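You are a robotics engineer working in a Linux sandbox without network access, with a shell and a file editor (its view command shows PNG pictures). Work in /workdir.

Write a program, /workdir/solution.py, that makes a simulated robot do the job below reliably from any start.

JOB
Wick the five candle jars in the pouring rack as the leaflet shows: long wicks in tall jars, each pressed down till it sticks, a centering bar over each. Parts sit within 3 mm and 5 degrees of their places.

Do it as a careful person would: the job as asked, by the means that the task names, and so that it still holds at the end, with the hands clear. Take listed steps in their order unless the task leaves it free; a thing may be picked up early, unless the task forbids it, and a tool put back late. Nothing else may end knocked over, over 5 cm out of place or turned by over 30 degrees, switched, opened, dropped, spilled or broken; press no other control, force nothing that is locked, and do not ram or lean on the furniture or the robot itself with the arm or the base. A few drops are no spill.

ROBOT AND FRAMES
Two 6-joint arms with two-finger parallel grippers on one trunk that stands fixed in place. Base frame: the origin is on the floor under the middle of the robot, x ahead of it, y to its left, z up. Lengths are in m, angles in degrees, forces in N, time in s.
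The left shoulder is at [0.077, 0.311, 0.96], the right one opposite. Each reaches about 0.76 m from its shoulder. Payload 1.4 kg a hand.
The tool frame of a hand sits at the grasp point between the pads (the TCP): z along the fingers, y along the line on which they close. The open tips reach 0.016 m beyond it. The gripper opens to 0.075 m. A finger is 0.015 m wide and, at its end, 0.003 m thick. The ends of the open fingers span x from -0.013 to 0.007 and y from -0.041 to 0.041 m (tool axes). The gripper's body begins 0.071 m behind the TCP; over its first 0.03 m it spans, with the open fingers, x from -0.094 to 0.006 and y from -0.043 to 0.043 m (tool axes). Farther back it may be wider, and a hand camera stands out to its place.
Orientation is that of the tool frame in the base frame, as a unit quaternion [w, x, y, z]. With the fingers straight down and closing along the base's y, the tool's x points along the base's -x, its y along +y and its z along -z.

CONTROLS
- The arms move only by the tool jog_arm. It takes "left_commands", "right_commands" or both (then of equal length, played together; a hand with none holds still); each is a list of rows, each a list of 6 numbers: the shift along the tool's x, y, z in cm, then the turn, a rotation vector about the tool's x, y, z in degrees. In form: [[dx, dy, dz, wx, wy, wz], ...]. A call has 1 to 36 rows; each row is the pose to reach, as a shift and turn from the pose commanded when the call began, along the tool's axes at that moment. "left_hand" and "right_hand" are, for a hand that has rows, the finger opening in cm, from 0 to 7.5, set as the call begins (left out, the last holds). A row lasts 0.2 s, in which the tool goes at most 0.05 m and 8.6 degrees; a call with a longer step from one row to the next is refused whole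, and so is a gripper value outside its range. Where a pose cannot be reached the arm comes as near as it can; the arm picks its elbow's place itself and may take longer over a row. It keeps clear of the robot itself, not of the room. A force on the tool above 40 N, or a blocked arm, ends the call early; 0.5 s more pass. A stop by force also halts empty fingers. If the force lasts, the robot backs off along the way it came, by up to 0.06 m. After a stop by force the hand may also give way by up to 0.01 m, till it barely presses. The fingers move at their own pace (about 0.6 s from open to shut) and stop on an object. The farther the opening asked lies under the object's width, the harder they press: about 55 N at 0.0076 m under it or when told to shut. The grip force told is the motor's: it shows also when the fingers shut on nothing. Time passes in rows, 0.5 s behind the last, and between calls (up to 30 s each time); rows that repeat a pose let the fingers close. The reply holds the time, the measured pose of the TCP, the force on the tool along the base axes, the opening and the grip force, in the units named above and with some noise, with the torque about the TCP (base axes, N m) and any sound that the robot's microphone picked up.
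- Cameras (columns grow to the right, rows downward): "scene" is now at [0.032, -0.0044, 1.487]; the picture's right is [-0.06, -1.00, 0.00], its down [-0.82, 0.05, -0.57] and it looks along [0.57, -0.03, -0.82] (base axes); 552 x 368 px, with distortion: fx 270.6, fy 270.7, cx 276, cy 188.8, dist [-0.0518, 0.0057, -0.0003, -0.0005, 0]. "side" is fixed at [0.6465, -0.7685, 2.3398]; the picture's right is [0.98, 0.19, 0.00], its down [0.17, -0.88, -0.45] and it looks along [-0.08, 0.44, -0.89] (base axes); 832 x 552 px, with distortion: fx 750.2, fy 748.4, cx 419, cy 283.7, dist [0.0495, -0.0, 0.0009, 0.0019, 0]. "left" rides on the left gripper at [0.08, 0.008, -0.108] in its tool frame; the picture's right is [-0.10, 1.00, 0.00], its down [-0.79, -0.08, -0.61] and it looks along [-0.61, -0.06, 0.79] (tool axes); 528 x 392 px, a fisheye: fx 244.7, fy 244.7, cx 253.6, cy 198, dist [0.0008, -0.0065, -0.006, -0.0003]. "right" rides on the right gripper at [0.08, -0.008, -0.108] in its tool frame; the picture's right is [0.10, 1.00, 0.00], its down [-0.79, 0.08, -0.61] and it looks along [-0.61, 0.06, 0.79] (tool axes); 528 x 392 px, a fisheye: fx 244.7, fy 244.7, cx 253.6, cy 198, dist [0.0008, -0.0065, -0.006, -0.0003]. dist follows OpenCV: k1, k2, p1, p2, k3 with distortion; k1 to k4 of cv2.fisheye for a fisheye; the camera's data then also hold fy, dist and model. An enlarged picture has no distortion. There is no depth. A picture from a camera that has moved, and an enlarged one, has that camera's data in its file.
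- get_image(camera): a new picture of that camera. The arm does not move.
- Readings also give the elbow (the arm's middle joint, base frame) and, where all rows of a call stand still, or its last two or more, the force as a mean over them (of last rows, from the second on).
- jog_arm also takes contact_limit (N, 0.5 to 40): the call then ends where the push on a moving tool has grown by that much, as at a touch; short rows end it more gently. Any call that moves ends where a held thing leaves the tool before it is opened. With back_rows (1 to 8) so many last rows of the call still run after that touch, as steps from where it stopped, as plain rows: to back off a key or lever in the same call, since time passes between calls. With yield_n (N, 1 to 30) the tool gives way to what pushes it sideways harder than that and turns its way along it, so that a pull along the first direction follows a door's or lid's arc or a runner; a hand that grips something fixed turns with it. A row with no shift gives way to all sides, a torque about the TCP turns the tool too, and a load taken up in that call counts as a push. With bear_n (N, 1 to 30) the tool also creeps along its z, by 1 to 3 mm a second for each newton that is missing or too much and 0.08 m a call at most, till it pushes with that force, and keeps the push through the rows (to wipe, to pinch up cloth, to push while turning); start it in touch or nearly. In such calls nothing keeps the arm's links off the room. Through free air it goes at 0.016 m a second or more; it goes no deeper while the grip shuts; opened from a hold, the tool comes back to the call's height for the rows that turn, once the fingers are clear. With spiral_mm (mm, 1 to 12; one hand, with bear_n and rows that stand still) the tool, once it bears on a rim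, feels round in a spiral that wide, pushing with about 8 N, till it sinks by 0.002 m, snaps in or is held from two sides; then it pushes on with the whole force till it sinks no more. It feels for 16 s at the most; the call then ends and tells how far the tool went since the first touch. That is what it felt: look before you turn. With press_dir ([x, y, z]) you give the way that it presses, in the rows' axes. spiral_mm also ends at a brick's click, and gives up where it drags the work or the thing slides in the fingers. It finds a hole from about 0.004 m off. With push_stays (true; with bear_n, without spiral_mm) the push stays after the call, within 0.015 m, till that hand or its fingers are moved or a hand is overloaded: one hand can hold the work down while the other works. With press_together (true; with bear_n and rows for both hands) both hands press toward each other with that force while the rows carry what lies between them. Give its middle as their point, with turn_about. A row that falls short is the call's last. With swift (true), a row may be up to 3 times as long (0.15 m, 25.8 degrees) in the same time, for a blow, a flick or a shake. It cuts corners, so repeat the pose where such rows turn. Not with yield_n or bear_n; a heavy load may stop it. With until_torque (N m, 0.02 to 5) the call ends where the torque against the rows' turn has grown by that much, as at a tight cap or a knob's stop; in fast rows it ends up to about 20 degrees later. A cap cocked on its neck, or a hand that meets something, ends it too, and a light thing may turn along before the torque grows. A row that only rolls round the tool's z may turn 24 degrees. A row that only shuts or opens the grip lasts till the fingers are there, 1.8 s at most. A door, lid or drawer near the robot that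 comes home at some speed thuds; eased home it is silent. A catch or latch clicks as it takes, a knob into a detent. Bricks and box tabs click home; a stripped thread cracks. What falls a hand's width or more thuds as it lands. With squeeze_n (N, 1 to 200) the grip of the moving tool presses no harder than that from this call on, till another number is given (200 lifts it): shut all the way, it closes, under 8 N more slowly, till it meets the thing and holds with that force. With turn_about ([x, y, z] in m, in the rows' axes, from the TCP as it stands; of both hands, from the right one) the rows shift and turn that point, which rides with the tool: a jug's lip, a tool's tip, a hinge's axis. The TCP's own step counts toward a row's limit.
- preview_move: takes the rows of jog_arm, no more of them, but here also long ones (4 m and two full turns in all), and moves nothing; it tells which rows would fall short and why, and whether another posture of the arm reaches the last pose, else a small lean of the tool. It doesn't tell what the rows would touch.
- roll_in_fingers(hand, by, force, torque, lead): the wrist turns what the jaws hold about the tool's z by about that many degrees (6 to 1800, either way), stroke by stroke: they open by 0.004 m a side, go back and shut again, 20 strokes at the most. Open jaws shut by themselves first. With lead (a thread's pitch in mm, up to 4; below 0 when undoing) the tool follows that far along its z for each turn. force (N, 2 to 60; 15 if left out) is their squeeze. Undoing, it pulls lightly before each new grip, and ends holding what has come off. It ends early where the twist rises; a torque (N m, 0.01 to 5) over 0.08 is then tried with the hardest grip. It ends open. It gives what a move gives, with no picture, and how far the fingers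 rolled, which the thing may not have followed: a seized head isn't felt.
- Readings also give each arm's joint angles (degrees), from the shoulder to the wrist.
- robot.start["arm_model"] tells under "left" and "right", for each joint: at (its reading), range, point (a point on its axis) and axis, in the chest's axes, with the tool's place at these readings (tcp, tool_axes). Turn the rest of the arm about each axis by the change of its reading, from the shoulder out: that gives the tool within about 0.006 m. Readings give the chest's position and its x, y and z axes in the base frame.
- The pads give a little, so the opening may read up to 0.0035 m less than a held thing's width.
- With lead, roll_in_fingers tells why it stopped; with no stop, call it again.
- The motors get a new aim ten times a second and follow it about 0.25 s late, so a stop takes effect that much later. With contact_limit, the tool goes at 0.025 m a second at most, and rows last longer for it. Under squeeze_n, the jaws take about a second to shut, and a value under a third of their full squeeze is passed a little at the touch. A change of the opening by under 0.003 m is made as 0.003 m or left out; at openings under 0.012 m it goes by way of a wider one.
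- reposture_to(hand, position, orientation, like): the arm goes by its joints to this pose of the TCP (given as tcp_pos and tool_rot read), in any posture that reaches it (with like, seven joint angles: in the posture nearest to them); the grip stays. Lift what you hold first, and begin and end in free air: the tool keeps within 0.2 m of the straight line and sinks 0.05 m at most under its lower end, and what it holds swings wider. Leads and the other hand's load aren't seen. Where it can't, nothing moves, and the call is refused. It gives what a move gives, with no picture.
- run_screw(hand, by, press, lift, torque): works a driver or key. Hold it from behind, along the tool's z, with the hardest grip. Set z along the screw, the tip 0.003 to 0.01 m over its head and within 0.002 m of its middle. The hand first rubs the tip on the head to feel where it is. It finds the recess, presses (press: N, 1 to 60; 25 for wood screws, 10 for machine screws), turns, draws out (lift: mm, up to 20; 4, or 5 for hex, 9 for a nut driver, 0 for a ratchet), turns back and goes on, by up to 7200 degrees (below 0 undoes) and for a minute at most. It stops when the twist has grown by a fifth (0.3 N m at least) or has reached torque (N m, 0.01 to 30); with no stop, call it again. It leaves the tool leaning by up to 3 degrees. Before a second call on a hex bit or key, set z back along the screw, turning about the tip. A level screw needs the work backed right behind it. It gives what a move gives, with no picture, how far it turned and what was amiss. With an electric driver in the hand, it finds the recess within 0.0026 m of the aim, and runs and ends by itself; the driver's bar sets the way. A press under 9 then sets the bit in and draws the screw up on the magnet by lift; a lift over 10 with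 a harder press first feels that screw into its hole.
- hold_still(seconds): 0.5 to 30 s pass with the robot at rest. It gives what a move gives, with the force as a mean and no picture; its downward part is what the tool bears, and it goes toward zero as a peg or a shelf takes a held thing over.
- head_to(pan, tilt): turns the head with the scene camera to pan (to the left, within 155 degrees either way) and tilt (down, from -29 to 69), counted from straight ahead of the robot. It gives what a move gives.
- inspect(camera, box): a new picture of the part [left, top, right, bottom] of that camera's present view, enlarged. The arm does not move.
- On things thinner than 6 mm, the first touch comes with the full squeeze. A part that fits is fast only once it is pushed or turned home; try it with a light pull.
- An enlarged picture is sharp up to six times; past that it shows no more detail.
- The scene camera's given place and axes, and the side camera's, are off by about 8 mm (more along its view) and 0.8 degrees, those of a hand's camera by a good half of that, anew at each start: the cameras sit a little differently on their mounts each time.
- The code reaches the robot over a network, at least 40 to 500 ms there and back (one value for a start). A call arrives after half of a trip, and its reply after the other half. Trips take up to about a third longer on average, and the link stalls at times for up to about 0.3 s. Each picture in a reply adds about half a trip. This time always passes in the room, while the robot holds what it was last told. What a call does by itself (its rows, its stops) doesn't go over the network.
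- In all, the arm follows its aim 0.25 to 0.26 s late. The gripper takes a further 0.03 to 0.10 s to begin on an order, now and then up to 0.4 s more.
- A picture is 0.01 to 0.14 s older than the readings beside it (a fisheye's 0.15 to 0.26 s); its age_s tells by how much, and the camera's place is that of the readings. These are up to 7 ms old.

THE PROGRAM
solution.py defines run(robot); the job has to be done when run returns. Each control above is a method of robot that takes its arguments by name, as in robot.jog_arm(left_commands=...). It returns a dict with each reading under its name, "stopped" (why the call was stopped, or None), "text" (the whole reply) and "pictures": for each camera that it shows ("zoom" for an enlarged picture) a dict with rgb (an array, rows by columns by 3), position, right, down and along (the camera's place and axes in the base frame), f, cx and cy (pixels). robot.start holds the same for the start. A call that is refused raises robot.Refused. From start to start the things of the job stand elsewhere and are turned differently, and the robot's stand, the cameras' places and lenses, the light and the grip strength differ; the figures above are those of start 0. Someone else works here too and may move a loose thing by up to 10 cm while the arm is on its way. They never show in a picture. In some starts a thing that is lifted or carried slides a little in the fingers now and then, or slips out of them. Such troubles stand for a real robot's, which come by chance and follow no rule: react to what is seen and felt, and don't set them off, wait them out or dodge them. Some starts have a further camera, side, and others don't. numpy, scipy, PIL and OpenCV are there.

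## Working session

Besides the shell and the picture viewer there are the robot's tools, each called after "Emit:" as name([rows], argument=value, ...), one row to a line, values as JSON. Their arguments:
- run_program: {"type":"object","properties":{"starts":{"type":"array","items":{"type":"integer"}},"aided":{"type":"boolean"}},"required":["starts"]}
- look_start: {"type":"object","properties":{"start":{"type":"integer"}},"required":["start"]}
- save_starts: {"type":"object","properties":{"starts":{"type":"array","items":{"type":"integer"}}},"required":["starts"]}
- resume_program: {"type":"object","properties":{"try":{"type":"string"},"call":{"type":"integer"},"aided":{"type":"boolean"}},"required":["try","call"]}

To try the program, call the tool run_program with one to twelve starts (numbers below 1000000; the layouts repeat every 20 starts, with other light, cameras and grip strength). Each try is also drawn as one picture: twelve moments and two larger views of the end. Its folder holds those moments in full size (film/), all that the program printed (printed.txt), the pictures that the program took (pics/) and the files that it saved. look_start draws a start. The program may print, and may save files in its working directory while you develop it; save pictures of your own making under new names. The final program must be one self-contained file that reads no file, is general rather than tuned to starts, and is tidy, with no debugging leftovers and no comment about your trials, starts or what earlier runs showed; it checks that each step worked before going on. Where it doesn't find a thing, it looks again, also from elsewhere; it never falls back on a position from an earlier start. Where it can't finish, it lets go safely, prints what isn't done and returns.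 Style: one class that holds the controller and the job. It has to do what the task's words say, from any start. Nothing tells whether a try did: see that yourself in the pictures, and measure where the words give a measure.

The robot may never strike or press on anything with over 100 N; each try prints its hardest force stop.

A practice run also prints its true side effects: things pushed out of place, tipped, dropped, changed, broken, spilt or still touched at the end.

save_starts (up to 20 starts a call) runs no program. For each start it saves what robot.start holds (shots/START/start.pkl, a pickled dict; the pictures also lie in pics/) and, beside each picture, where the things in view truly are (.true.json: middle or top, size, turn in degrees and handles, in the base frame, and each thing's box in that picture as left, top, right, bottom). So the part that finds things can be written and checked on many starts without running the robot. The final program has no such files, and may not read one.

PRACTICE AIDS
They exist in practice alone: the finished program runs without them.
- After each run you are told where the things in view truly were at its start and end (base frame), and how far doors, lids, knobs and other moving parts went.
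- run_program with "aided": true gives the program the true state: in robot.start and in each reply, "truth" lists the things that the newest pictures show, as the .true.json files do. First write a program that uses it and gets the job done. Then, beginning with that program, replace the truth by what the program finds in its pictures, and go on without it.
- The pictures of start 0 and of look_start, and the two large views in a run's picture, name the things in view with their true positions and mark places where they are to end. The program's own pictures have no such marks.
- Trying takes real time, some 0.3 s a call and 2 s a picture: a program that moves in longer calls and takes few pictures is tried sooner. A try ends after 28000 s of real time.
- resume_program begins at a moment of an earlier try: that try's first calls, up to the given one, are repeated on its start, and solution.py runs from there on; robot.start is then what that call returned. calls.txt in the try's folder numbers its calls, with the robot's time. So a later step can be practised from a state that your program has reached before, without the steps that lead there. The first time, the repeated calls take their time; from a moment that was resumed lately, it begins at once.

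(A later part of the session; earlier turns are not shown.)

```bash
cd /workdir && grep -nE "bar.*\(3[56][0-9]\.[0-9] -2[67]" runs/014_start11/out.txt | cut -c1-200 | head -20; python3 dev/cmp.py 014_start0 014_start11; sed -n 1,140p runs/014_start11/out.txt | grep -vE "jog|TRAVEL" | cut -c1-170
```

```text
100:    ENTER bar 0.80 (361.2 -277.1 750.0) t0.0 y45.1
111:      bar: True q0.72/s2/v1.00 q0.76/s1/v1.00 d (-0.2 0.1 0.1) (0.0 0.0 -0.1) now (360.8 -276.9 750.1) t0.0 y45.0
124:      bar: True q0.79/s1/v0.72 d (0.0 0.0 0.0) (0.0 -0.0 0.0) now (361.1 -277.0 749.9) t0.0 y45.1
135:      bar: True q0.68/s3/v1.00 q0.70/s1/v1.00 d (0.0 -0.0 -0.1) (-0.0 0.0 0.0) now (361.2 -277.0 749.8) t0.0 y45.1
152:      bar: True q0.57/s1/v1.00 q0.75/s36/v0.96 d (-0.7 -1.6 -0.8) (15.8 13.0 3.9) now (360.4 -278.8 749.2) t20.4 y48.8
174:      bar: True q0.83/s34/v0.52 q0.77/s2/v0.44 d (0.8 -1.0 -1.9) (14.2 18.0 -1.2) now (359.6 -278.9 745.6) t42.8 y46.7
202:      bar: True q0.64/s6/v0.56 q0.70/s6/v0.59 d (0.4 4.5 2.6) (-0.7 -0.7 0.8) now (356.6 -271.4 745.3) t41.9 y47.3
225:bar (356.4 -270.4 746.2) t42.1 y47.3 0.80
248:      bar: False q0.47/s23/v0.31 q0.54/s5/v0.16 d (0.0 0.0 0.0) (0.0 0.0 0.0) now (356.4 -270.5 746.2) t42.1 y47.3
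250:      bar: True q0.50/s2/v0.66 q0.62/s3/v0.93 q0.66/s2/v0.95 d (0.7 -2.5 -1.0) (-3.7 -4.1 -0.2) now (357.1 -273.0 745.2) t36.6 y47.1
857:      bar: True q0.52/s12/v0.33 q0.59/s19/v0.62 d (0.1 0.6 -0.9) (0.3 -0.1 -1.7) now (357.1 -273.3 743.9) t36.7 y45.4
2259:      bar: True q0.71/s24/v0.78 q0.72/s8/v0.84 d (-0.2 -0.3 0.2) (4.1 4.5 1.4) now (356.8 -272.8 742.7) t42.6 y46.5
2279:      bar: True q0.65/s6/v0.62 q0.71/s6/v0.59 d (0.2 1.0 0.7) (-0.7 -0.4 -0.5) now (356.0 -272.1 744.0) t41.7 y46.1
2306:      bar: False q0.45/s10/v0.64 q0.46/s5/v0.64 d (0.0 0.0 0.0) (0.0 0.0 0.0) now (356.1 -271.0 744.8) t41.7 y46.1
2308:      bar: None - d (0.0 0.0 0.0) (0.0 0.0 0.0) now (356.1 -271.0 744.8) t41.7 y46.1
2993:      bar: True q0.71/s6/v0.86 q0.69/s2/v0.77 d (-0.1 -0.1 -0.1) (1.2 1.0 0.0) now (356.1 -271.1 744.7) t43.2 y46.1
3021:      bar: True q0.66/s1/v0.91 q0.68/s0/v0.90 d (0.1 0.3 0.3) (-0.2 -0.1 0.1) now (356.0 -270.8 745.1) t43.0 y46.1
3044:      bar: True q0.62/s1/v0.54 q0.66/s1/v0.50 d (0.1 -0.4 -0.3) (-0.0 0.1 -0.1) now (356.0 -271.8 744.5) t43.0 y45.9
3114:      bar: True q0.35/s1/v0.92 q0.62/s28/v0.66 d (6.4 -4.4 -2.4) (-4.6 -6.7 -2.0) now (362.4 -276.2 742.1) t35.1 y44.1
3134:      bar: False q0.36/s18/v0.92 q0.46/s13/v0.92 d (0.0 0.0 0.0) (0.0 0.0 0.0) now (363.7 -278.3 740.4) t35.0 y43.6
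== 014_start0 18
  board [-6.2 -3.7] -0.5
   ok  bar [ 355.  -283.1  756.8] err [-6.  -4.1  0.8] tilt 0 0 centering bar 0.66
   BAD short jar [ 556.8 -383.1  754.7] err [-34.2 -22.1  -2.3] tilt 60 0 centering bar 0.6
   BAD short wick [402.5 -49.7 786.9] err [-2.5 -4.7 -9.1] tilt 0 0 long wick 0.69
   ok  short wick [403.2   5.4 786.6] err [-1.8 -4.6 -0.4] tilt 0 0 short wick 0.69
   BAD short wick [ 401.9 -104.9  786.9] err [-3.1 -4.9 -9.1] tilt 0 0 long wick 0.72
   ok  short jar [570.5 285.1 774.1] err [ 2.5 -5.9  0.1] tilt 0 0 short candle jar 0.79
   ok  tall jar [686.8 286.6 773.8] err [ 5.8 -7.4 -5.2] tilt 20 17 tall candle jar 0.65
   ok  short jar [539.9 372.  761. ] err [ 4.9 -6.  -2. ] tilt 5 0 short candle jar 0.71
   mean err [-1.4 -5.  -0.4] sd [4.  1.4 1.5]
   MISSED long wick [0.405, -0.045, 0.796] 0
   MISSED long wick [0.405, -0.1, 0.796] 0
== 014_start11 16
  board [-19.4   5.9] 0.0
   ok  bar [ 261.  -268.8  753.6] err [-13.   13.2  -2.4] tilt 38 0 centering bar 0.79
   ok  bar [ 359.5 -273.5  751. ] err [-14.5   6.5  -6. ] tilt 42 0 centering bar 0.8
   ok  tall wick [291.3 -46.2 796.1] err [-13.7   3.8   0.1] tilt 0 0 long wick 0.66
   ok  short wick [290.9  63.7 787.1] err [-14.1   3.7   0.1] tilt 0 0 short wick 0.68
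   ok  tall jar [344.3 318.7 775.9] err [-11.7   1.7  -7.1] tilt 4 0 tall candle jar 0.87
   ok  tall jar [232.5 180.9 783.1] err [-14.5   4.9   0.1] tilt 0 0 tall candle jar 0.61
   mean err [-13.8   4.9  -1.4] sd [1.3 2.4 2.2]
   MISSED short wick [0.305, 0.115, 0.787] 0
  CALIBRATE_CAMERA left [0s t0]
    view 1 left f790 grain 0.012 call 2
    fingers q0.96
    view 2 left f540 grain 0.014 call 4
    fingers q0.91
  -> calibrate_camera True
  CALIBRATE_CAMERA right [5s t3]
    view 3 right f784 grain 0.020 call 6
    fingers q0.97
    view 4 right f514 grain 0.021 call 8
    fingers q0.90
  -> calibrate_camera True
  PARK left [11s t6]
  SPOT_RACK right  [13s t10]
    view 5 right f123 grain 0.020 call 11
  look_over right (520.0 0.0 750.0) 
  -> spot_rack True (516.4 38.6 750.0) t0.0 y81.6
  STUDY_RACK right 6 [26s t12]
    view 6 right f601 grain 0.021 call 13
      rack: True q0.76/s16/v0.96 q0.33/s14/v0.94 d (-26.3 -17.6 -2.6) (-0.1 -2.5 0.2) now (490.1 21.0 747.4) t2.5 y81.8
    view 7 right f344 grain 0.016 call 15
      rack: True q0.72/s5/v1.00 q0.73/s3/v1.00 d (-10.0 6.8 3.7) (0.6 1.9 -0.7) now (480.0 27.8 751.1) t0.8 y81.1
    view 8 right f426 grain 0.020 call 17
      rack: True q0.74/s5/v0.68 q0.75/s3/v0.68 d (-2.7 -5.4 1.4) (-0.3 0.4 -0.3) now (477.3 22.4 752.5) t0.3 y80.8
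    view 9 right f354 grain 0.019 call 20
      rack: True q0.73/s1/v1.00 q0.74/s0/v1.00 d (-0.3 0.7 -0.3) (-0.0 -0.0 0.1) now (477.0 23.1 752.2) t0.3 y80.9
    view 10 right f298 grain 0.020 call 22
      rack: True q0.68/s2/v0.99 q0.68/s0/v0.99 d (-0.5 0.7 0.0) (0.0 0.1 0.1) now (476.5 23.8 752.2) t0.3 y81.0
    view 11 right f301 grain 0.020 call 24
      rack: True q0.74/s4/v0.97 q0.75/s0/v0.97 d (0.9 -1.4 0.1) (-0.0 0.1 -0.4) now (477.4 22.3 752.3) t0.2 y80.6
  STUDY_RACK left 6 [70s t56]
    view 12 left f542 grain 0.018 call 26
      rack: True q0.77/s1/v0.92 d (2.8 -0.3 -0.0) (-0.0 -0.0 -0.2) now (480.2 22.1 752.2) t0.2 y80.4
  PARK right [77s t62]
    view 13 left f353 grain 0.013 call 29
      rack: True q0.72/s2/v1.00 q0.72/s0/v1.00 d (-1.8 0.2 0.2) (-0.0 0.3 0.2) now (478.4 22.3 752.4) t0.3 y80.7
    view 14 left f372 grain 0.017 call 32
      rack: True q0.68/s5/v0.70 q0.68/s1/v0.70 d (-1.8 1.0 0.1) (0.0 0.2 0.1) now (476.6 23.2 752.5) t0.4 y80.8
    view 15 left f351 grain 0.014 call 34
      rack: True q0.71/s3/v1.00 q0.71/s1/v1.00 d (-1.2 -0.1 0.1) (-0.1 0.1 0.1) now (475.4 23.2 752.6) t0.5 y80.9
    view 16 left f554 grain 0.018 call 37
      rack: True q0.75/s6/v0.57 d (-1.1 1.3 0.0) (-0.0 0.1 0.2) now (474.3 24.5 752.7) t0.6 y81.1
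    view 17 left f296 grain 0.016 call 39
      rack: True q0.74/s3/v0.98 q0.73/s0/v0.98 d (0.2 -0.6 -0.0) (0.0 -0.0 -0.1) now (474.6 23.9 752.6) t0.5 y80.9
  FIND_BOARD [113s t101]
    view 18 left f240 grain 0.023 call 41
  look_over left (414.6 263.9 750.0) 
    view 19 right f237 grain 0.028 call 43
  look_over right (414.6 -216.1 750.0) 
  -> find_board True (368.6 25.9 750.0) t0.0 y0.0
  SEARCH_PATCH (253.6 -304.1 750.0) ['short jar', 'tall jar', 'short wick', 'tall wick', 'bar'] 0 [123s]
    view 20 right f270 grain 0.026 call 47
  look_over right (253.6 -304.1 750.0) 
      rack: True q0.72/s2/v0.23 q0.72/s1/v0.23 d (0.8 -0.0 0.1) (-0.0 -0.1 0.1) now (475.4 23.9 752.7) t0.5 y81.1
    view 21 right f1240 grain 0.014 call 48
    ENTER bar 0.79 (260.9 -279.4 750.1) t0.0 y32.9
    view 22 right f1371 grain 0.014 call 49
    ENTER bar 0.80 (361.2 -277.1 750.0) t0.0 y45.1
    view 23 right f1366 grain 0.014 call 50
    ENTER bar 0.80 (422.6 -266.8 750.0) t0.0 y89.9
    view 24 right f1118 grain 0.013 call 51
    ENTER bar 0.77 (340.9 -196.0 750.1) t0.0 y98.6
  SEARCH_PATCH (483.6 -304.1 750.0) ['short jar', 'tall jar', 'short wick', 'tall wick', 'bar'] 0 [145s]
    view 25 right f350 grain 0.018 call 53
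  look_over right (483.6 -304.1 750.0) 
      rack: True q0.74/s3/v0.47 q0.77/s1/v0.47 d (0.3 -0.1 -0.0) (0.0 -0.0 -0.1) now (475.8 23.6 751.7) t0.5 y81.0
      bar: True q0.72/s2/v1.00 q0.76/s1/v1.00 d (-0.2 0.1 0.1) (0.0 0.0 -0.1) now (360.8 -276.9 750.1) t0.0 y45.0
      bar: True q0.76/s2/v1.00 d (-0.2 0.1 0.1) (0.0 -0.0 0.1) now (422.1 -266.8 750.1) t0.1 y90.0
      bar: True q0.66/s2/v1.00 q0.69/s2/v1.00 d (-0.2 0.0 0.1) (0.0 -0.0 0.2) now (340.9 -196.0 750.2) t0.1 y98.7
    view 26 right f1326 grain 0.012 call 54
    ENTER bar 0.77 (520.4 -233.1 750.0) t0.0 y137.0
    view 27 right f991 grain 0.012 call 55
    view 28 right f1091 grain 0.011 call 56
  SEARCH_PATCH (483.6 -84.1 750.0) ['short jar', 'tall jar', 'short wick', 'tall wick', 'bar'] 0 [178s]
    view 29 right f354 grain 0.016 call 58
  look_over right (483.6 -84.1 750.0) 
      rack: True q0.74/s1/v1.00 q0.74/s0/v1.00 d (-0.1 0.0 -0.0) (-0.0 -0.0 0.0) now (476.9 23.7 750.7) t0.4 y81.1
      bar: True q0.79/s1/v0.72 d (0.0 0.0 0.0) (0.0 -0.0 0.0) now (361.1 -277.0 749.9) t0.0 y45.1
      bar: True q0.75/s1/v1.00 q0.76/s1/v1.00 d (-0.1 0.0 0.0) (-0.0 -0.0 -0.0) now (422.2 -266.7 750.1) t0.0 y90.0
      bar: True q0.73/s1/v1.00 q0.73/s0/v1.00 d (-0.1 -0.0 0.1) (0.0 0.0 0.1) now (340.8 -196.0 750.3) t0.1 y98.8
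      bar: True q0.70/s3/v1.00 q0.81/s5/v1.00 d (0.0 -0.0 -0.1) (1.3 -1.3 1.0) now (520.4 -233.0 749.9) t1.8 y138.0
  SEARCH_PATCH (253.6 -84.1 750.0) ['short jar', 'tall jar', 'short wick', 'tall wick', 'bar'] 0 [192s]
    view 30 right f354 grain 0.023 call 60
  look_over right (253.6 -84.1 750.0) 
      rack: True q0.69/s3/v0.87 q0.71/s1/v0.88 d (0.1 -0.0 0.1) (0.1 0.0 -0.0) now (476.9 23.7 750.6) t0.5 y81.1
      bar: True q0.72/s1/v0.91 q0.76/s1/v0.90 d (0.0 -0.0 -0.0) (-0.0 0.0 0.0) now (261.1 -279.4 750.0) t0.0 y33.0
      bar: True q0.68/s3/v1.00 q0.70/s1/v1.00 d (0.0 -0.0 -0.1) (-0.0 0.0 0.0) now (361.2 -277.0 749.8) t0.0 y45.1
      bar: True q0.73/s4/v1.00 q0.73/s2/v1.00 d (0.0 0.0 -0.1) (-0.0 0.0 -0.0) now (422.3 -266.7 750.0) t0.0 y90.0
      bar: True q0.65/s1/v1.00 q0.67/s1/v1.00 d (0.0 0.0 0.0) (-0.0 -0.0 -0.0) now (340.9 -195.9 750.3) t0.0 y98.7
      bar: True q0.74/s1/v1.00 q0.75/s0/v1.00 d (-0.0 -0.3 -0.1) (0.1 0.1 -0.1) now (520.4 -233.4 749.9) t1.8 y137.8
    view 31 right f1451 grain 0.011 call 61
    ENTER tall wick 0.66 (292.1 -46.3 749.8) t0.5 y55.7
```

```bash
cd /workdir && sed -n 1283,1375p runs/014_start11/out.txt | grep -vE "^      err" | cut -c1-185
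```

```text
  BACK_OFF right [1885s t824]
    jog right n4  t828 at (418.3 -136.8 905.1) lag (-2.0 -1.5 -1.2) (0.4 -0.0 -0.4) F (0.2 -1.1 -1.4) w 0.0169 
CHECK_STATION 0 [1887s t828]
  CONFIRM  1 [1887s t828]
  TRAVEL right (444.6 -184.7 952.5) head90 lean-20 side0 [1887s t828]
    jog right n31  t835 at (443.4 -186.7 951.9) lag (-0.7 -2.7 -1.0) (-0.1 0.1 -0.5) F (-0.5 -0.2 -0.4) w 0.0169 
    jog right n1 {'right_hand': 7.5} t837 at (444.2 -186.2 954.3) lag (0.2 -1.5 1.6) (0.1 -0.1 -0.2) F (2.3 1.6 0.3) w 0.0748 
    view 135 right f887 grain 0.018 call 536
  look_over right (452.7 -128.8 757.9) 
      rack: True q0.70/s2/v0.19 q0.73/s0/v0.19 d (-0.1 -0.0 0.1) (-0.0 -0.0 -0.1) now (477.3 25.0 749.9) t0.4 y80.9
      short jar: True q0.83/s5/v0.83 d (0.3 -0.3 -0.1) (-0.1 -0.1 -0.0) now (452.7 -129.1 757.9) t0.4 y96.0
  -> confirm [ True  True]
  SITS short jar 0 True [0.31 0.05]
  -> check_station True
FILL wick 0 [1898s t837]
  PLAN right short wick at (291.2 64.0 749.9) t0.3 y80.0 cost 0.6 width 3 tool (290.5 60.1 817.9) head80 lean-0 side-0  1s
  PICK  [1899s t837]
    jog right n1 {'right_hand': 1.7000000000000002} t841 at (443.9 -186.5 952.8) lag (-0.4 -1.8 0.6) (0.1 -0.1 -0.3) F (1.5 0.5 1.3) w 0.0169 
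  TRAVEL right (290.5 60.1 862.9) head80 lean-0 side-0 [1902s t841]
  PARK left [1902s t841]
  TRAVEL left (290.0 440.0 970.0) head20 lean-0 side0 [1902s t841]
    jog left n23  t846 at (293.9 439.7 969.7) lag (3.2 -0.4 0.4) (0.3 -0.1 0.1) F (1.2 1.0 1.3) w 0.0749 
    jog right n15  t850 at (288.0 57.9 868.1) lag (-2.2 -2.2 4.9) (0.5 0.0 0.2) F (-3.4 -5.7 -0.2) w 0.0169 
    jog right n2  t851 at (289.8 60.1 865.7) lag (-0.6 -0.0 2.9) (0.4 0.1 0.2) F (-1.1 -2.7 -0.4) w 0.0169 
  CHECK_LENGTH right short wick [1911s t851]
    view 136 right f1505 grain 0.012 call 541
      short wick: True q0.95/s6/v1.00 d (-0.0 0.0 0.1) (-0.0 0.1 0.0) now (291.2 64.0 749.9) t0.2 y80.0
    jog right n2  t853 at (291.2 61.1 844.1) lag (0.7 0.9 3.8) (0.7 -0.3 0.2) F (0.4 1.6 0.5) w 0.0169 
    jog right n1  t854 at (290.0 59.0 839.6) lag (-0.3 -0.7 1.6) (0.2 0.1 -0.0) F (-0.8 -1.4 0.1) w 0.0169 
    view 137 right f1535 grain 0.013 call 544
      short wick: True q0.96/s1/v1.00 d (0.0 -0.0 0.0) (-0.0 0.0 0.0) now (291.2 64.0 749.9) t0.2 y80.0
    jog right n2  t855 at (290.6 62.1 818.6) lag (0.3 2.3 3.2) (0.4 -0.1 -0.0) F (-2.5 -3.8 0.9) w 0.0169 
    jog right n1  t856 at (291.4 59.7 816.7) lag (1.2 1.5 1.2) (0.3 0.1 -0.2) F (2.4 4.7 -0.7) w 0.0169 
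    view 138 right f1423 grain 0.015 call 547
      short wick: True q0.93/s2/v1.00 d (0.0 0.0 0.0) (-0.0 0.0 0.0) now (291.2 64.0 749.9) t0.2 y80.0
    jog right n1  t858 at (289.9 59.6 815.8) lag (-0.4 1.5 0.4) (0.3 0.1 -0.2) F (-0.1 1.1 1.0) w 0.0169 
    jog right n1  t858 at (289.7 59.3 816.4) lag (-1.0 0.8 -0.6) (0.1 0.3 -0.2) F (-0.2 -0.9 -0.5) w 0.0169 
    jog right n1  t859 at (290.5 59.3 816.6) lag (-0.7 0.4 -1.4) (-0.1 0.2 -0.4) F (0.8 -0.8 0.0) w 0.0169 
    jog right n1  t860 at (289.6 59.8 816.3) lag (-1.6 0.6 -2.6) (-0.0 0.3 -0.2) F (-2.7 -5.0 -0.1) w 0.0169 
    jog right n1  t861 at (291.6 60.5 818.4) lag (-0.1 1.0 -1.5) (-0.0 -0.0 -0.4) F (-1.3 -1.9 0.0) w 0.0169 
    jog right n1  t861 at (291.9 60.3 818.5) lag (0.8 1.0 -1.4) (0.1 -0.0 -0.4) F (-0.5 -0.6 0.2) w 0.0169 
    jog right n1 {'right_hand': 0, 'squeeze_n': 40} t863 at (290.6 60.0 818.3) lag (-0.6 0.7 -1.7) (-0.3 -0.1 -0.1) F (-3.6 -5.3 0.3) w 0.002 
  -> pick True
  INSERT right 0 [1927s t863]
  LIFT right [1927s t863]
    jog right n3  t864 at (290.8 58.3 839.7) lag (0.2 -0.8 -3.8) (-0.4 0.1 -0.1) F (-2.0 -5.4 -0.6) w 0.0022 
    view 139 right f1436 grain 0.013 call 556
      short wick: True q0.90/s1/v0.63 d (0.5 0.3 0.2) (-0.7 -0.4 0.0) now (292.4 62.6 773.9) t1.1 y80.1
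  BRING short wick rise -13.9 0.0600 [1931s t864]
  TRAVEL right (448.6 -127.3 892.0) head-24 lean0 side0 [1931s t864]
    jog right n5  t866 at (291.6 61.0 915.0) lag (0.3 2.1 -2.1) (0.0 -0.1 -0.0) F (-0.6 -1.2 -1.2) w 0.0022 
    jog right n23  t872 at (447.6 -126.9 915.9) lag (-1.1 0.2 -1.4) (-0.3 -0.0 0.3) F (2.2 2.0 0.4) w 0.0022 
    jog right n3  t873 at (447.1 -126.7 903.0) lag (-1.6 0.6 11.1) (0.1 -0.4 0.2) F (1.2 0.2 4.9) w 0.0022 
    view 140 right f916 grain 0.018 call 560
      short jar: True q0.79/s2/v0.86 d (0.0 -0.1 0.0) (0.0 0.0 0.0) now (452.9 -129.2 757.8) t0.4 y96.1
      short wick: True q0.82/s9/v0.62 d (0.3 -0.4 0.2) (0.0 0.3 0.0) now (452.0 -128.0 835.5) t0.3 y-23.8
  POST_WATCH short wick rise 60.0 0.0420 [1951s t873]
    jog left n20  t878 at (444.0 36.3 953.3) lag (-0.5 3.7 3.0) (0.2 0.1 0.6) F (3.5 -0.4 -0.3) w 0.0749 
    view 141 left f826 grain 0.017 call 562
      short jar: True q0.85/s4/v0.67 d (-0.2 -0.1 0.1) (-0.0 -0.1 -0.0) now (452.7 -129.3 757.9) t0.4 y96.0
      short wick: True q0.75/s6/v0.74 q0.73/s1/v0.74 d (-0.5 0.2 1.2) (-0.5 -1.1 -0.0) now (451.3 -128.2 836.3) t1.0 y-23.9
    view 142 right f909 grain 0.019 call 563
      short jar: True q0.79/s1/v0.84 d (0.0 0.0 -0.0) (-0.0 0.0 0.0) now (452.7 -129.3 757.8) t0.4 y96.0
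      short wick: True q0.81/s3/v0.63 d (0.0 0.1 0.0) (0.1 0.0 -0.0) now (451.3 -128.0 836.6) t0.9 y-23.9
  SINK short wick rise 60.0 0.0100 0.0100 0.0015 [1986s t878]
    jog right n4  t882 at (447.1 -126.7 902.8) lag (-2.4 1.0 21.9) (0.7 -1.0 -0.0) F (0.2 0.2 7.6) w 0.0022 
    jog right n2  t883 at (447.7 -127.4 902.4) lag (-2.4 1.0 21.4) (0.9 -0.8 -0.0) F (-3.7 -1.0 6.5) w 0.0022 
    jog right n2  t884 at (447.9 -127.6 902.5) lag (-2.7 1.2 21.5) (1.2 -1.1 -0.0) F (-1.4 -0.9 7.2) w 0.0022 
    jog right n4  t885 at (448.3 -127.1 901.9) lag (-2.7 2.1 30.9) (1.5 -1.2 0.0) F (-2.6 -0.5 10.0) w 0.0022 
    jog right n2  t886 at (448.3 -127.9 901.7) lag (-3.0 2.0 30.7) (1.7 -1.4 0.1) F (-3.0 -0.6 9.7) w 0.0022 
    jog right n4  t887 at (448.5 -127.4 900.9) lag (-3.0 2.7 39.9) (2.1 -1.6 -0.0) F (-3.7 -1.1 13.6) w 0.0022 
    jog right n4  t889 at (448.8 -126.7 900.3) lag (-2.9 4.0 49.4) (2.6 -1.8 -0.0) F (0.0 -0.3 18.0) w 0.0022 
    jog right n2  t890 at (448.7 -126.9 900.3) lag (-3.0 4.8 49.4) (2.7 -1.8 -0.1) F (-0.7 -0.2 17.5) w 0.0022 
```

```bash
cd /workdir && sed -n 1887,1945p runs/014_start11/out.txt | grep -vE "^      err" | cut -c1-185; echo ......; sed -n 2962,3052p runs/014_start0/out.txt | grep -vE "^      err" | cut -c1-185
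```

```text
  PLAN right short wick at (291.1 174.2 748.6) t0.5 y-127.4 cost 0.8 width 3 tool (289.3 175.7 817.4) head-52 lean15 side0  1s
  PICK  [2913s t1196]
  TRAVEL right (289.0 175.4 862.4) head-52 lean15 side0 [2913s t1196]
    jog right n37  t1206 at (288.6 175.6 860.9) lag (-0.4 -0.0 -1.5) (-0.3 -0.2 0.3) F (-1.3 -1.2 -0.5) w 0.0174 
  CHECK_LENGTH right short wick [2923s t1206]
    view 179 right f1552 grain 0.012 call 779
      short wick: True q0.95/s8/v1.00 d (-0.1 -0.0 -0.0) (-0.2 0.4 0.0) now (291.0 174.2 748.6) t0.1 y-127.4
    jog right n2  t1209 at (290.0 175.4 839.0) lag (0.4 -0.2 -0.9) (-0.4 -0.2 0.1) F (-3.6 -4.5 -0.6) w 0.0174 
    view 180 right f1555 grain 0.013 call 781
      short wick: True q0.95/s3/v1.00 d (0.0 0.0 -0.0) (0.0 0.0 0.0) now (291.1 174.2 748.6) t0.1 y-127.4
    jog right n2  t1211 at (291.3 177.6 819.9) lag (1.5 1.7 2.6) (-0.2 -0.3 0.1) F (-1.3 -0.3 0.5) w 0.0174 
    jog right n1  t1212 at (289.2 174.5 813.7) lag (0.7 0.2 -2.0) (-0.6 -0.0 0.0) F (1.0 1.0 0.0) w 0.0174 
    jog right n1  t1212 at (288.8 174.1 812.8) lag (0.1 -0.9 -5.4) (-1.0 0.1 0.2) F (-0.3 -1.2 -0.7) w 0.0174 
    jog right n1  t1213 at (289.9 175.1 816.1) lag (0.5 -1.3 -5.2) (-0.6 0.2 -0.1) F (1.7 3.6 0.2) w 0.0174 
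    view 181 right f1568 grain 0.015 call 786
      short wick: True q0.97/s4/v0.99 d (-0.0 0.0 0.0) (0.0 0.0 0.0) now (291.0 174.2 748.6) t0.1 y-127.4
    jog right n1  t1214 at (290.4 174.8 816.4) lag (1.0 -1.7 -4.9) (-0.4 0.2 -0.1) F (2.4 4.9 -0.4) w 0.0174 
    jog right n1  t1215 at (288.2 175.9 816.4) lag (-0.8 -1.0 -5.6) (-0.5 0.3 0.1) F (4.0 4.9 -1.2) w 0.0174 
    jog right n1  t1216 at (289.1 174.7 816.2) lag (-0.7 -2.2 -6.6) (-0.6 0.3 -0.0) F (-0.9 -0.6 -0.4) w 0.0174 
    jog right n1  t1217 at (290.0 176.1 818.3) lag (-0.0 -1.4 -5.3) (-0.4 0.2 -0.1) F (-0.2 -2.4 0.2) w 0.0174 
    jog right n1 {'right_hand': 0, 'squeeze_n': 40} t1219 at (290.1 176.6 821.6) lag (0.1 -1.0 -2.0) (-0.2 0.3 0.0) F (-2.0 -1.1 -0.3) w 0.0019 
  -> pick True
  INSERT right 0 [2942s t1219]
  LIFT right [2942s t1219]
    jog right n3  t1220 at (290.3 176.8 838.3) lag (-0.2 -1.4 -8.3) (-0.8 0.2 0.2) F (1.3 2.6 -0.8) w 0.0019 
    view 182 right f1565 grain 0.014 call 793
      short wick: True q0.97/s2/v0.32 d (0.9 0.2 0.3) (0.3 -0.0 -0.0) now (291.9 174.6 765.6) t0.4 y-127.4
  BRING short wick rise -15.3 0.0600 [2948s t1220]
  TRAVEL right (452.1 -126.8 896.5) head-54 lean15 side-0 [2948s t1220]
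    jog right n5  t1222 at (290.1 175.8 930.1) lag (-0.3 -1.3 1.7) (0.2 -0.1 -0.0) F (-2.6 -3.1 0.0) w 0.0019 
    jog right n16  t1226 at (453.4 -122.3 925.0) lag (1.2 4.4 -3.4) (-0.2 0.3 -0.1) F (1.6 0.9 0.0) w 0.0019 
    jog right n3  t1227 at (451.3 -119.3 908.6) lag (-1.0 7.5 12.2) (2.6 0.3 -0.2) F (5.0 1.5 6.1) w 0.0019 
    view 183 right f1535 grain 0.017 call 797
      short jar: True q0.84/s5/v0.84 d (0.3 -0.2 0.0) (-0.1 -0.0 0.0) now (453.9 -129.7 757.9) t0.3 y65.9
      short wick: True q0.93/s5/v0.33 d (0.0 0.1 0.4) (0.5 -0.1 -0.0) now (452.2 -118.0 836.9) t3.2 y-129.4
  TRAVEL right (452.5 -126.5 896.1) head-54 lean15 side-1 [2969s t1227]
    jog right n2  t1229 at (450.8 -118.8 908.3) lag (-1.9 7.6 12.2) (3.2 0.3 -0.4) F (4.0 0.8 6.3) w 0.0022 
    jog right n2  t1230 at (450.8 -119.1 908.1) lag (-2.0 7.4 12.0) (3.1 0.2 -0.1) F (2.8 0.4 5.6) w 0.0022 
    view 184 right f1535 grain 0.018 call 800
      short jar: True q0.83/s3/v0.78 d (-0.0 -0.0 -0.0) (-0.0 0.0 0.0) now (453.9 -129.7 757.9) t0.3 y65.9
      short wick: True q0.95/s4/v0.33 d (0.0 0.1 0.3) (0.1 -0.3 -0.0) now (452.3 -118.2 836.6) t3.2 y-129.3
  TRAVEL right (452.9 -126.6 895.8) head-54 lean15 side-1 [2987s t1230]
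    jog right n2  t1232 at (451.0 -121.6 908.2) lag (-2.1 4.9 12.3) (2.6 -0.1 -0.3) F (-0.8 0.5 5.7) w 0.0022 
    jog right n2  t1233 at (450.8 -124.6 908.0) lag (-2.2 1.9 12.1) (1.8 -0.3 0.1) F (-1.1 0.2 5.9) w 0.0022 
    view 185 right f1444 grain 0.017 call 803
      short jar: True q0.83/s4/v0.88 d (0.1 -0.0 -0.0) (-0.0 0.0 0.0) now (453.9 -129.8 757.8) t0.3 y65.9
      short wick: True q0.93/s2/v0.32 d (-0.1 -0.0 0.1) (0.1 0.1 0.0) now (452.3 -125.6 836.6) t1.9 y-129.1
FAILURE ('wick', 0) RuntimeError("the short wick can't be put down as it is held") bring:1831 < insert:1932 < fill:1989 < work:2082
PRINT the short wick can't be put down as it is held
......
FILL bar 3 [4255s t1773]
  PLAN right bar at (344.7 -358.6 750.1) t0.1 y141.2 cost 5.5 width 16 tool (335.8 -351.4 768.0) head-39 lean-50 side-0  4s
  PICK  [4259s t1773]
    jog right n1 {'right_hand': 3.0} t1780 at (521.4 -149.8 882.1) lag (-0.3 1.0 -1.8) (-0.3 -0.1 0.1) F (2.0 0.6 0.9) w 0.03 
       TEXT stops so far: 1
  TRAVEL right (335.8 -351.4 813.0) head-39 lean-50 side-0 [4262s t1780]
    jog right n2  t1782 at (520.2 -150.3 883.1) lag (-1.2 -0.4 -4.9) (-0.1 0.4 -0.1) F (-1.4 -0.7 -1.6) w 0.03 
       TEXT stops so far: 1
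    jog right n20  t1786 at (335.9 -350.2 888.2) lag (-0.1 1.3 0.5) (-0.2 0.4 0.6) F (2.2 0.0 0.5) w 0.03 
       TEXT stops so far: 1
    jog right n5  t1788 at (338.5 -350.8 815.3) lag (2.7 0.6 2.3) (-0.3 -0.2 0.2) F (-1.1 0.2 1.5) w 0.03 
       TEXT stops so far: 1
    view 240 right f1296 grain 0.010 call 1192
      bar: True q0.92/s4/v1.00 d (-0.0 -0.0 -0.0) (0.0 0.1 -0.1) now (344.7 -358.7 750.1) t0.1 y141.1
    jog right n2  t1790 at (337.5 -350.8 791.5) lag (1.7 0.8 1.0) (0.0 -0.1 0.1) F (-1.4 -1.1 1.8) w 0.03 
       TEXT stops so far: 1
    jog right n1  t1791 at (335.4 -352.0 790.9) lag (1.0 0.1 0.4) (0.0 0.2 0.0) F (1.0 0.5 0.1) w 0.03 
       TEXT stops so far: 1
    view 241 right f1464 grain 0.010 call 1195
      bar: True q0.91/s1/v1.00 d (-0.0 0.0 0.0) (0.0 0.0 -0.0) now (344.7 -358.7 750.1) t0.1 y141.1
    jog right n2  t1793 at (336.4 -351.9 769.2) lag (2.0 0.2 1.3) (0.1 -0.1 0.1) F (0.3 -0.1 3.1) w 0.03 
       TEXT stops so far: 1
    view 242 right f1558 grain 0.013 call 1197
      bar: False q0.89/s4/v1.00 d (0.0 0.0 0.0) (0.0 0.0 0.0) now (344.7 -358.7 750.1) t0.1 y141.1
  LOSE bar [4272s t1793]
FAILURE ('bar', 3) RuntimeError('the bar is not where it was') pick:1748 < fill:1987 < work:2082
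PRINT the bar is not where it was
CHECKPOINT 1197 call 1197
  BACK_OFF right [4272s t1793]
    jog right n4  t1795 at (333.3 -353.1 810.6) lag (-2.1 0.1 -3.0) (0.2 0.2 -0.1) F (1.0 0.5 -2.5) w 0.03 
       TEXT stops so far: 1
  SEARCH_PATCH (344.7 -358.7 750.0) ['bar'] 1 [4274s]
  TRAVEL right (293.0 -432.3 993.1) head60 lean-20 side0 [4274s t1795]
    jog right n3  t1796 at (331.3 -352.8 838.2) lag (-2.0 0.4 -2.4) (-0.0 -0.0 0.1) F (0.2 -1.0 -2.5) w 0.03 
       TEXT stops so far: 1
    jog right n22  t1802 at (293.3 -432.2 991.0) lag (0.4 0.6 -2.2) (-0.3 0.2 -0.3) F (-0.2 1.1 -0.5) w 0.03 
       TEXT stops so far: 1
    jog right n1 {'right_hand': 7.5} t1803 at (293.1 -433.0 991.2) lag (0.1 -0.4 -1.5) (-0.3 0.1 -0.3) F (0.4 0.3 -0.1) w 0.075 
       TEXT stops so far: 1
    view 243 right f281 grain 0.020 call 1202
  look_over right (344.7 -358.7 750.0) 
      rack: True q0.55/s4/v0.31 q0.58/s8/v0.30 d (-0.1 -0.1 -0.0) (0.0 0.0 0.1) now (551.8 -72.0 750.3) t0.1 y68.9
    view 244 right f1283 grain 0.009 call 1203
    ENTER bar 0.80 (346.7 -358.5 750.0) t0.1 y141.0
FILL bar 3 [4296s t1803]
  PLAN right bar at (346.7 -358.5 750.0) t0.1 y141.0 cost 6.0 width 16 tool (345.1 -357.3 769.0) head-39 lean-0 side0 stop (377.3 2.2 750.0) t0.0 y0.0 4s
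  PICK  [4300s t1803]
    jog right n1 {'right_hand': 3.0} t1820 at (293.6 -432.0 993.4) lag (0.3 0.3 0.7) (0.1 -0.1 -0.2) F (-1.7 1.6 -1.2) w 0.03 
       TEXT stops so far: 1
  TRAVEL right (345.1 -357.3 814.0) head-39 lean-0 side0 [4304s t1820]
    jog right n21  t1825 at (346.3 -358.5 816.9) lag (1.5 -1.1 3.0) (0.2 -0.3 0.1) F (0.2 -0.1 0.8) w 0.03 
       TEXT stops so far: 1
    view 245 right f1196 grain 0.009 call 1206
      bar: True q0.82/s7/v1.00 d (-0.3 0.0 0.1) (0.1 0.1 0.3) now (346.4 -358.5 750.1) t0.1 y141.3
    jog right n2  t1827 at (345.2 -357.7 795.3) lag (0.5 -0.5 3.8) (0.1 -0.6 -0.2) F (-0.6 -0.1 1.2) w 0.03 
       TEXT stops so far: 1
    jog right n1  t1828 at (343.5 -356.9 791.0) lag (-1.1 0.2 2.0) (0.1 -0.2 -0.1) F (-3.9 -0.7 1.4) w 0.03 
       TEXT stops so far: 1
    view 246 right f1128 grain 0.010 call 1209
      bar: True q0.84/s6/v1.00 d (-0.1 0.1 0.1) (0.0 0.0 0.0) now (346.3 -358.5 750.1) t0.1 y141.3
    jog right n2  t1830 at (345.3 -357.0 769.6) lag (0.8 -0.0 3.0) (-0.0 -0.3 -0.2) F (0.1 0.0 1.7) w 0.03 
       TEXT stops so far: 1
    view 247 right f1045 grain 0.012 call 1211
      bar: True q0.86/s3/v1.00 d (-0.0 0.1 0.0) (0.0 0.0 0.0) now (346.2 -358.4 750.1) t0.1 y141.3
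    jog right n1  t1831 at (345.5 -356.6 769.0) lag (0.9 0.4 2.4) (0.2 -0.2 -0.1) F (-0.4 -0.1 1.0) w 0.03 
       TEXT stops so far: 1
    jog right n1  t1832 at (344.4 -357.6 768.6) lag (0.3 -0.4 2.0) (0.2 -0.2 -0.3) F (-1.6 1.2 1.0) w 0.03 
       TEXT stops so far: 1
    jog right n1 {'right_hand': 0, 'squeeze_n': 40} t1834 at (344.0 -357.3 767.4) lag (-0.1 -0.1 0.8) (0.2 -0.2 -0.2) F (0.1 0.0 0.2) w 0.0154 
       TEXT stops so far: 1
  -> pick True
  LIFT right [4317s t1834]
    jog right n4  t1835 at (341.0 -356.1 789.8) lag (-2.4 1.2 -2.6) (0.3 0.1 -0.1) F (-1.7 1.1 -1.4) w 0.0154 
       TEXT stops so far: 1
    view 248 right f1046 grain 0.011 call 1216
      bar: True q0.87/s1/v0.61 d (0.2 -0.8 0.2) (0.0 -0.1 0.0) now (343.8 -357.9 772.7) t0.4 y141.5
  PUT_DOWN right (377.3 2.2 750.0) t0.0 y0.0 [4322s t1835]
  BRING bar rise 22.7 0.0200 [4322s t1835]
FAILURE ('bar', 3) RuntimeError("the bar can't be put down as it is held") bring:1831 < put_down:1860 < fill:1993 < work:2082
PRINT the bar can't be put down as it is held
CHECKPOINT 1216 call 1216
```

```bash
cd /workdir && grep -n -B12 -A8 "STOPPED" runs/014_start0/out.txt | cut -c1-330; python3 dev/vw.py 014_start0 241 242 245
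```

```text
2107-      err (0.3 0.7 30.2) (-0.4 -0.7 0.0) push trim (-1.7 -0.2 0.0)
2108-    jog left n2  t1412 at (579.4 0.8 842.1) lag (2.0 0.3 33.9) (-0.7 -1.5 0.3) F (-8.3 4.7 8.0) w 0.002 
2109-      err (-0.2 -0.3 33.9) (-0.4 -0.7 0.0) push trim (-2.3 -0.2 0.0)
2110-    jog left n2  t1413 at (579.5 0.7 841.8) lag (2.4 -0.2 37.6) (-1.0 -1.6 0.3) F (-8.6 5.2 10.5) w 0.002 
2111-      err (-0.1 -0.4 37.6) (-0.5 -0.6 -0.0) push trim (-2.6 0.2 0.0)
2112-  -> sink False risen -4.0
2113-  BEAR_DOWN tall wick rise -41.5  [3671s t1413]
2114-    jog left n6  t1415 at (579.0 0.6 851.0) lag (4.1 -2.0 8.6) (-0.9 -1.5 0.2) F (-2.3 1.8 -1.0) w 0.002 
2115-    jog left n6  t1417 at (579.3 0.2 844.4) lag (17.0 -9.7 25.3) (-2.7 -4.7 0.1) F (-2.8 1.0 2.8) w 0.002 
2116-    jog left n7  t1419 at (578.8 0.3 843.0) lag (32.1 -18.7 48.9) (-4.9 -8.7 -0.1) F (-2.2 1.8 5.9) w 0.002 
2117-    jog left n7  t1421 at (578.1 1.1 841.4) lag (48.1 -27.5 70.7) (-7.5 -12.7 -0.1) F (1.4 -0.3 10.6) w 0.002 
2118-    jog left n7  t1423 at (576.8 2.4 839.6) lag (64.5 -36.3 90.5) (-9.7 -16.7 -0.1) F (-0.9 -0.1 14.8) w 0.002 
2119:    jog left n7  t1426 at (580.0 0.7 844.8) lag (86.2 -48.5 115.8) (-12.9 -21.9 0.0) F (-0.3 0.8 2.7) w 0.002 STOPPED stopped in row 7 (left hand): the arm was blocked; the commanded pose is now the measured one
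2120-       TEXT stops so far: 1 | stopped in row 7 (left hand): the arm was blocked; the commanded pose is now the measured one
2121-  STICKS tall wick rise 0.0 3 [3730s t1426]
2122-    jog left n2  t1427 at (579.8 0.6 846.5) lag (1.9 -0.2 -2.1) (-0.1 -0.4 0.0) F (4.2 -1.9 -1.2) w 0.002 
2123-       TEXT stops so far: 1
2124-      err (0.3 -0.4 0.7) (0.3 0.4 -0.2) push -0.4 trim (-3.0 0.6 0.0)
2125-    jog left n2  t1428 at (579.8 0.2 845.8) lag (0.4 0.1 -5.6) (0.3 0.3 0.1) F (2.1 -0.1 -0.3) w 0.002 
2126-       TEXT stops so far: 1
2127-      err (0.2 -0.9 -0.0) (0.4 0.6 -0.2) push -0.8 trim (-3.0 0.6 0.0)
```

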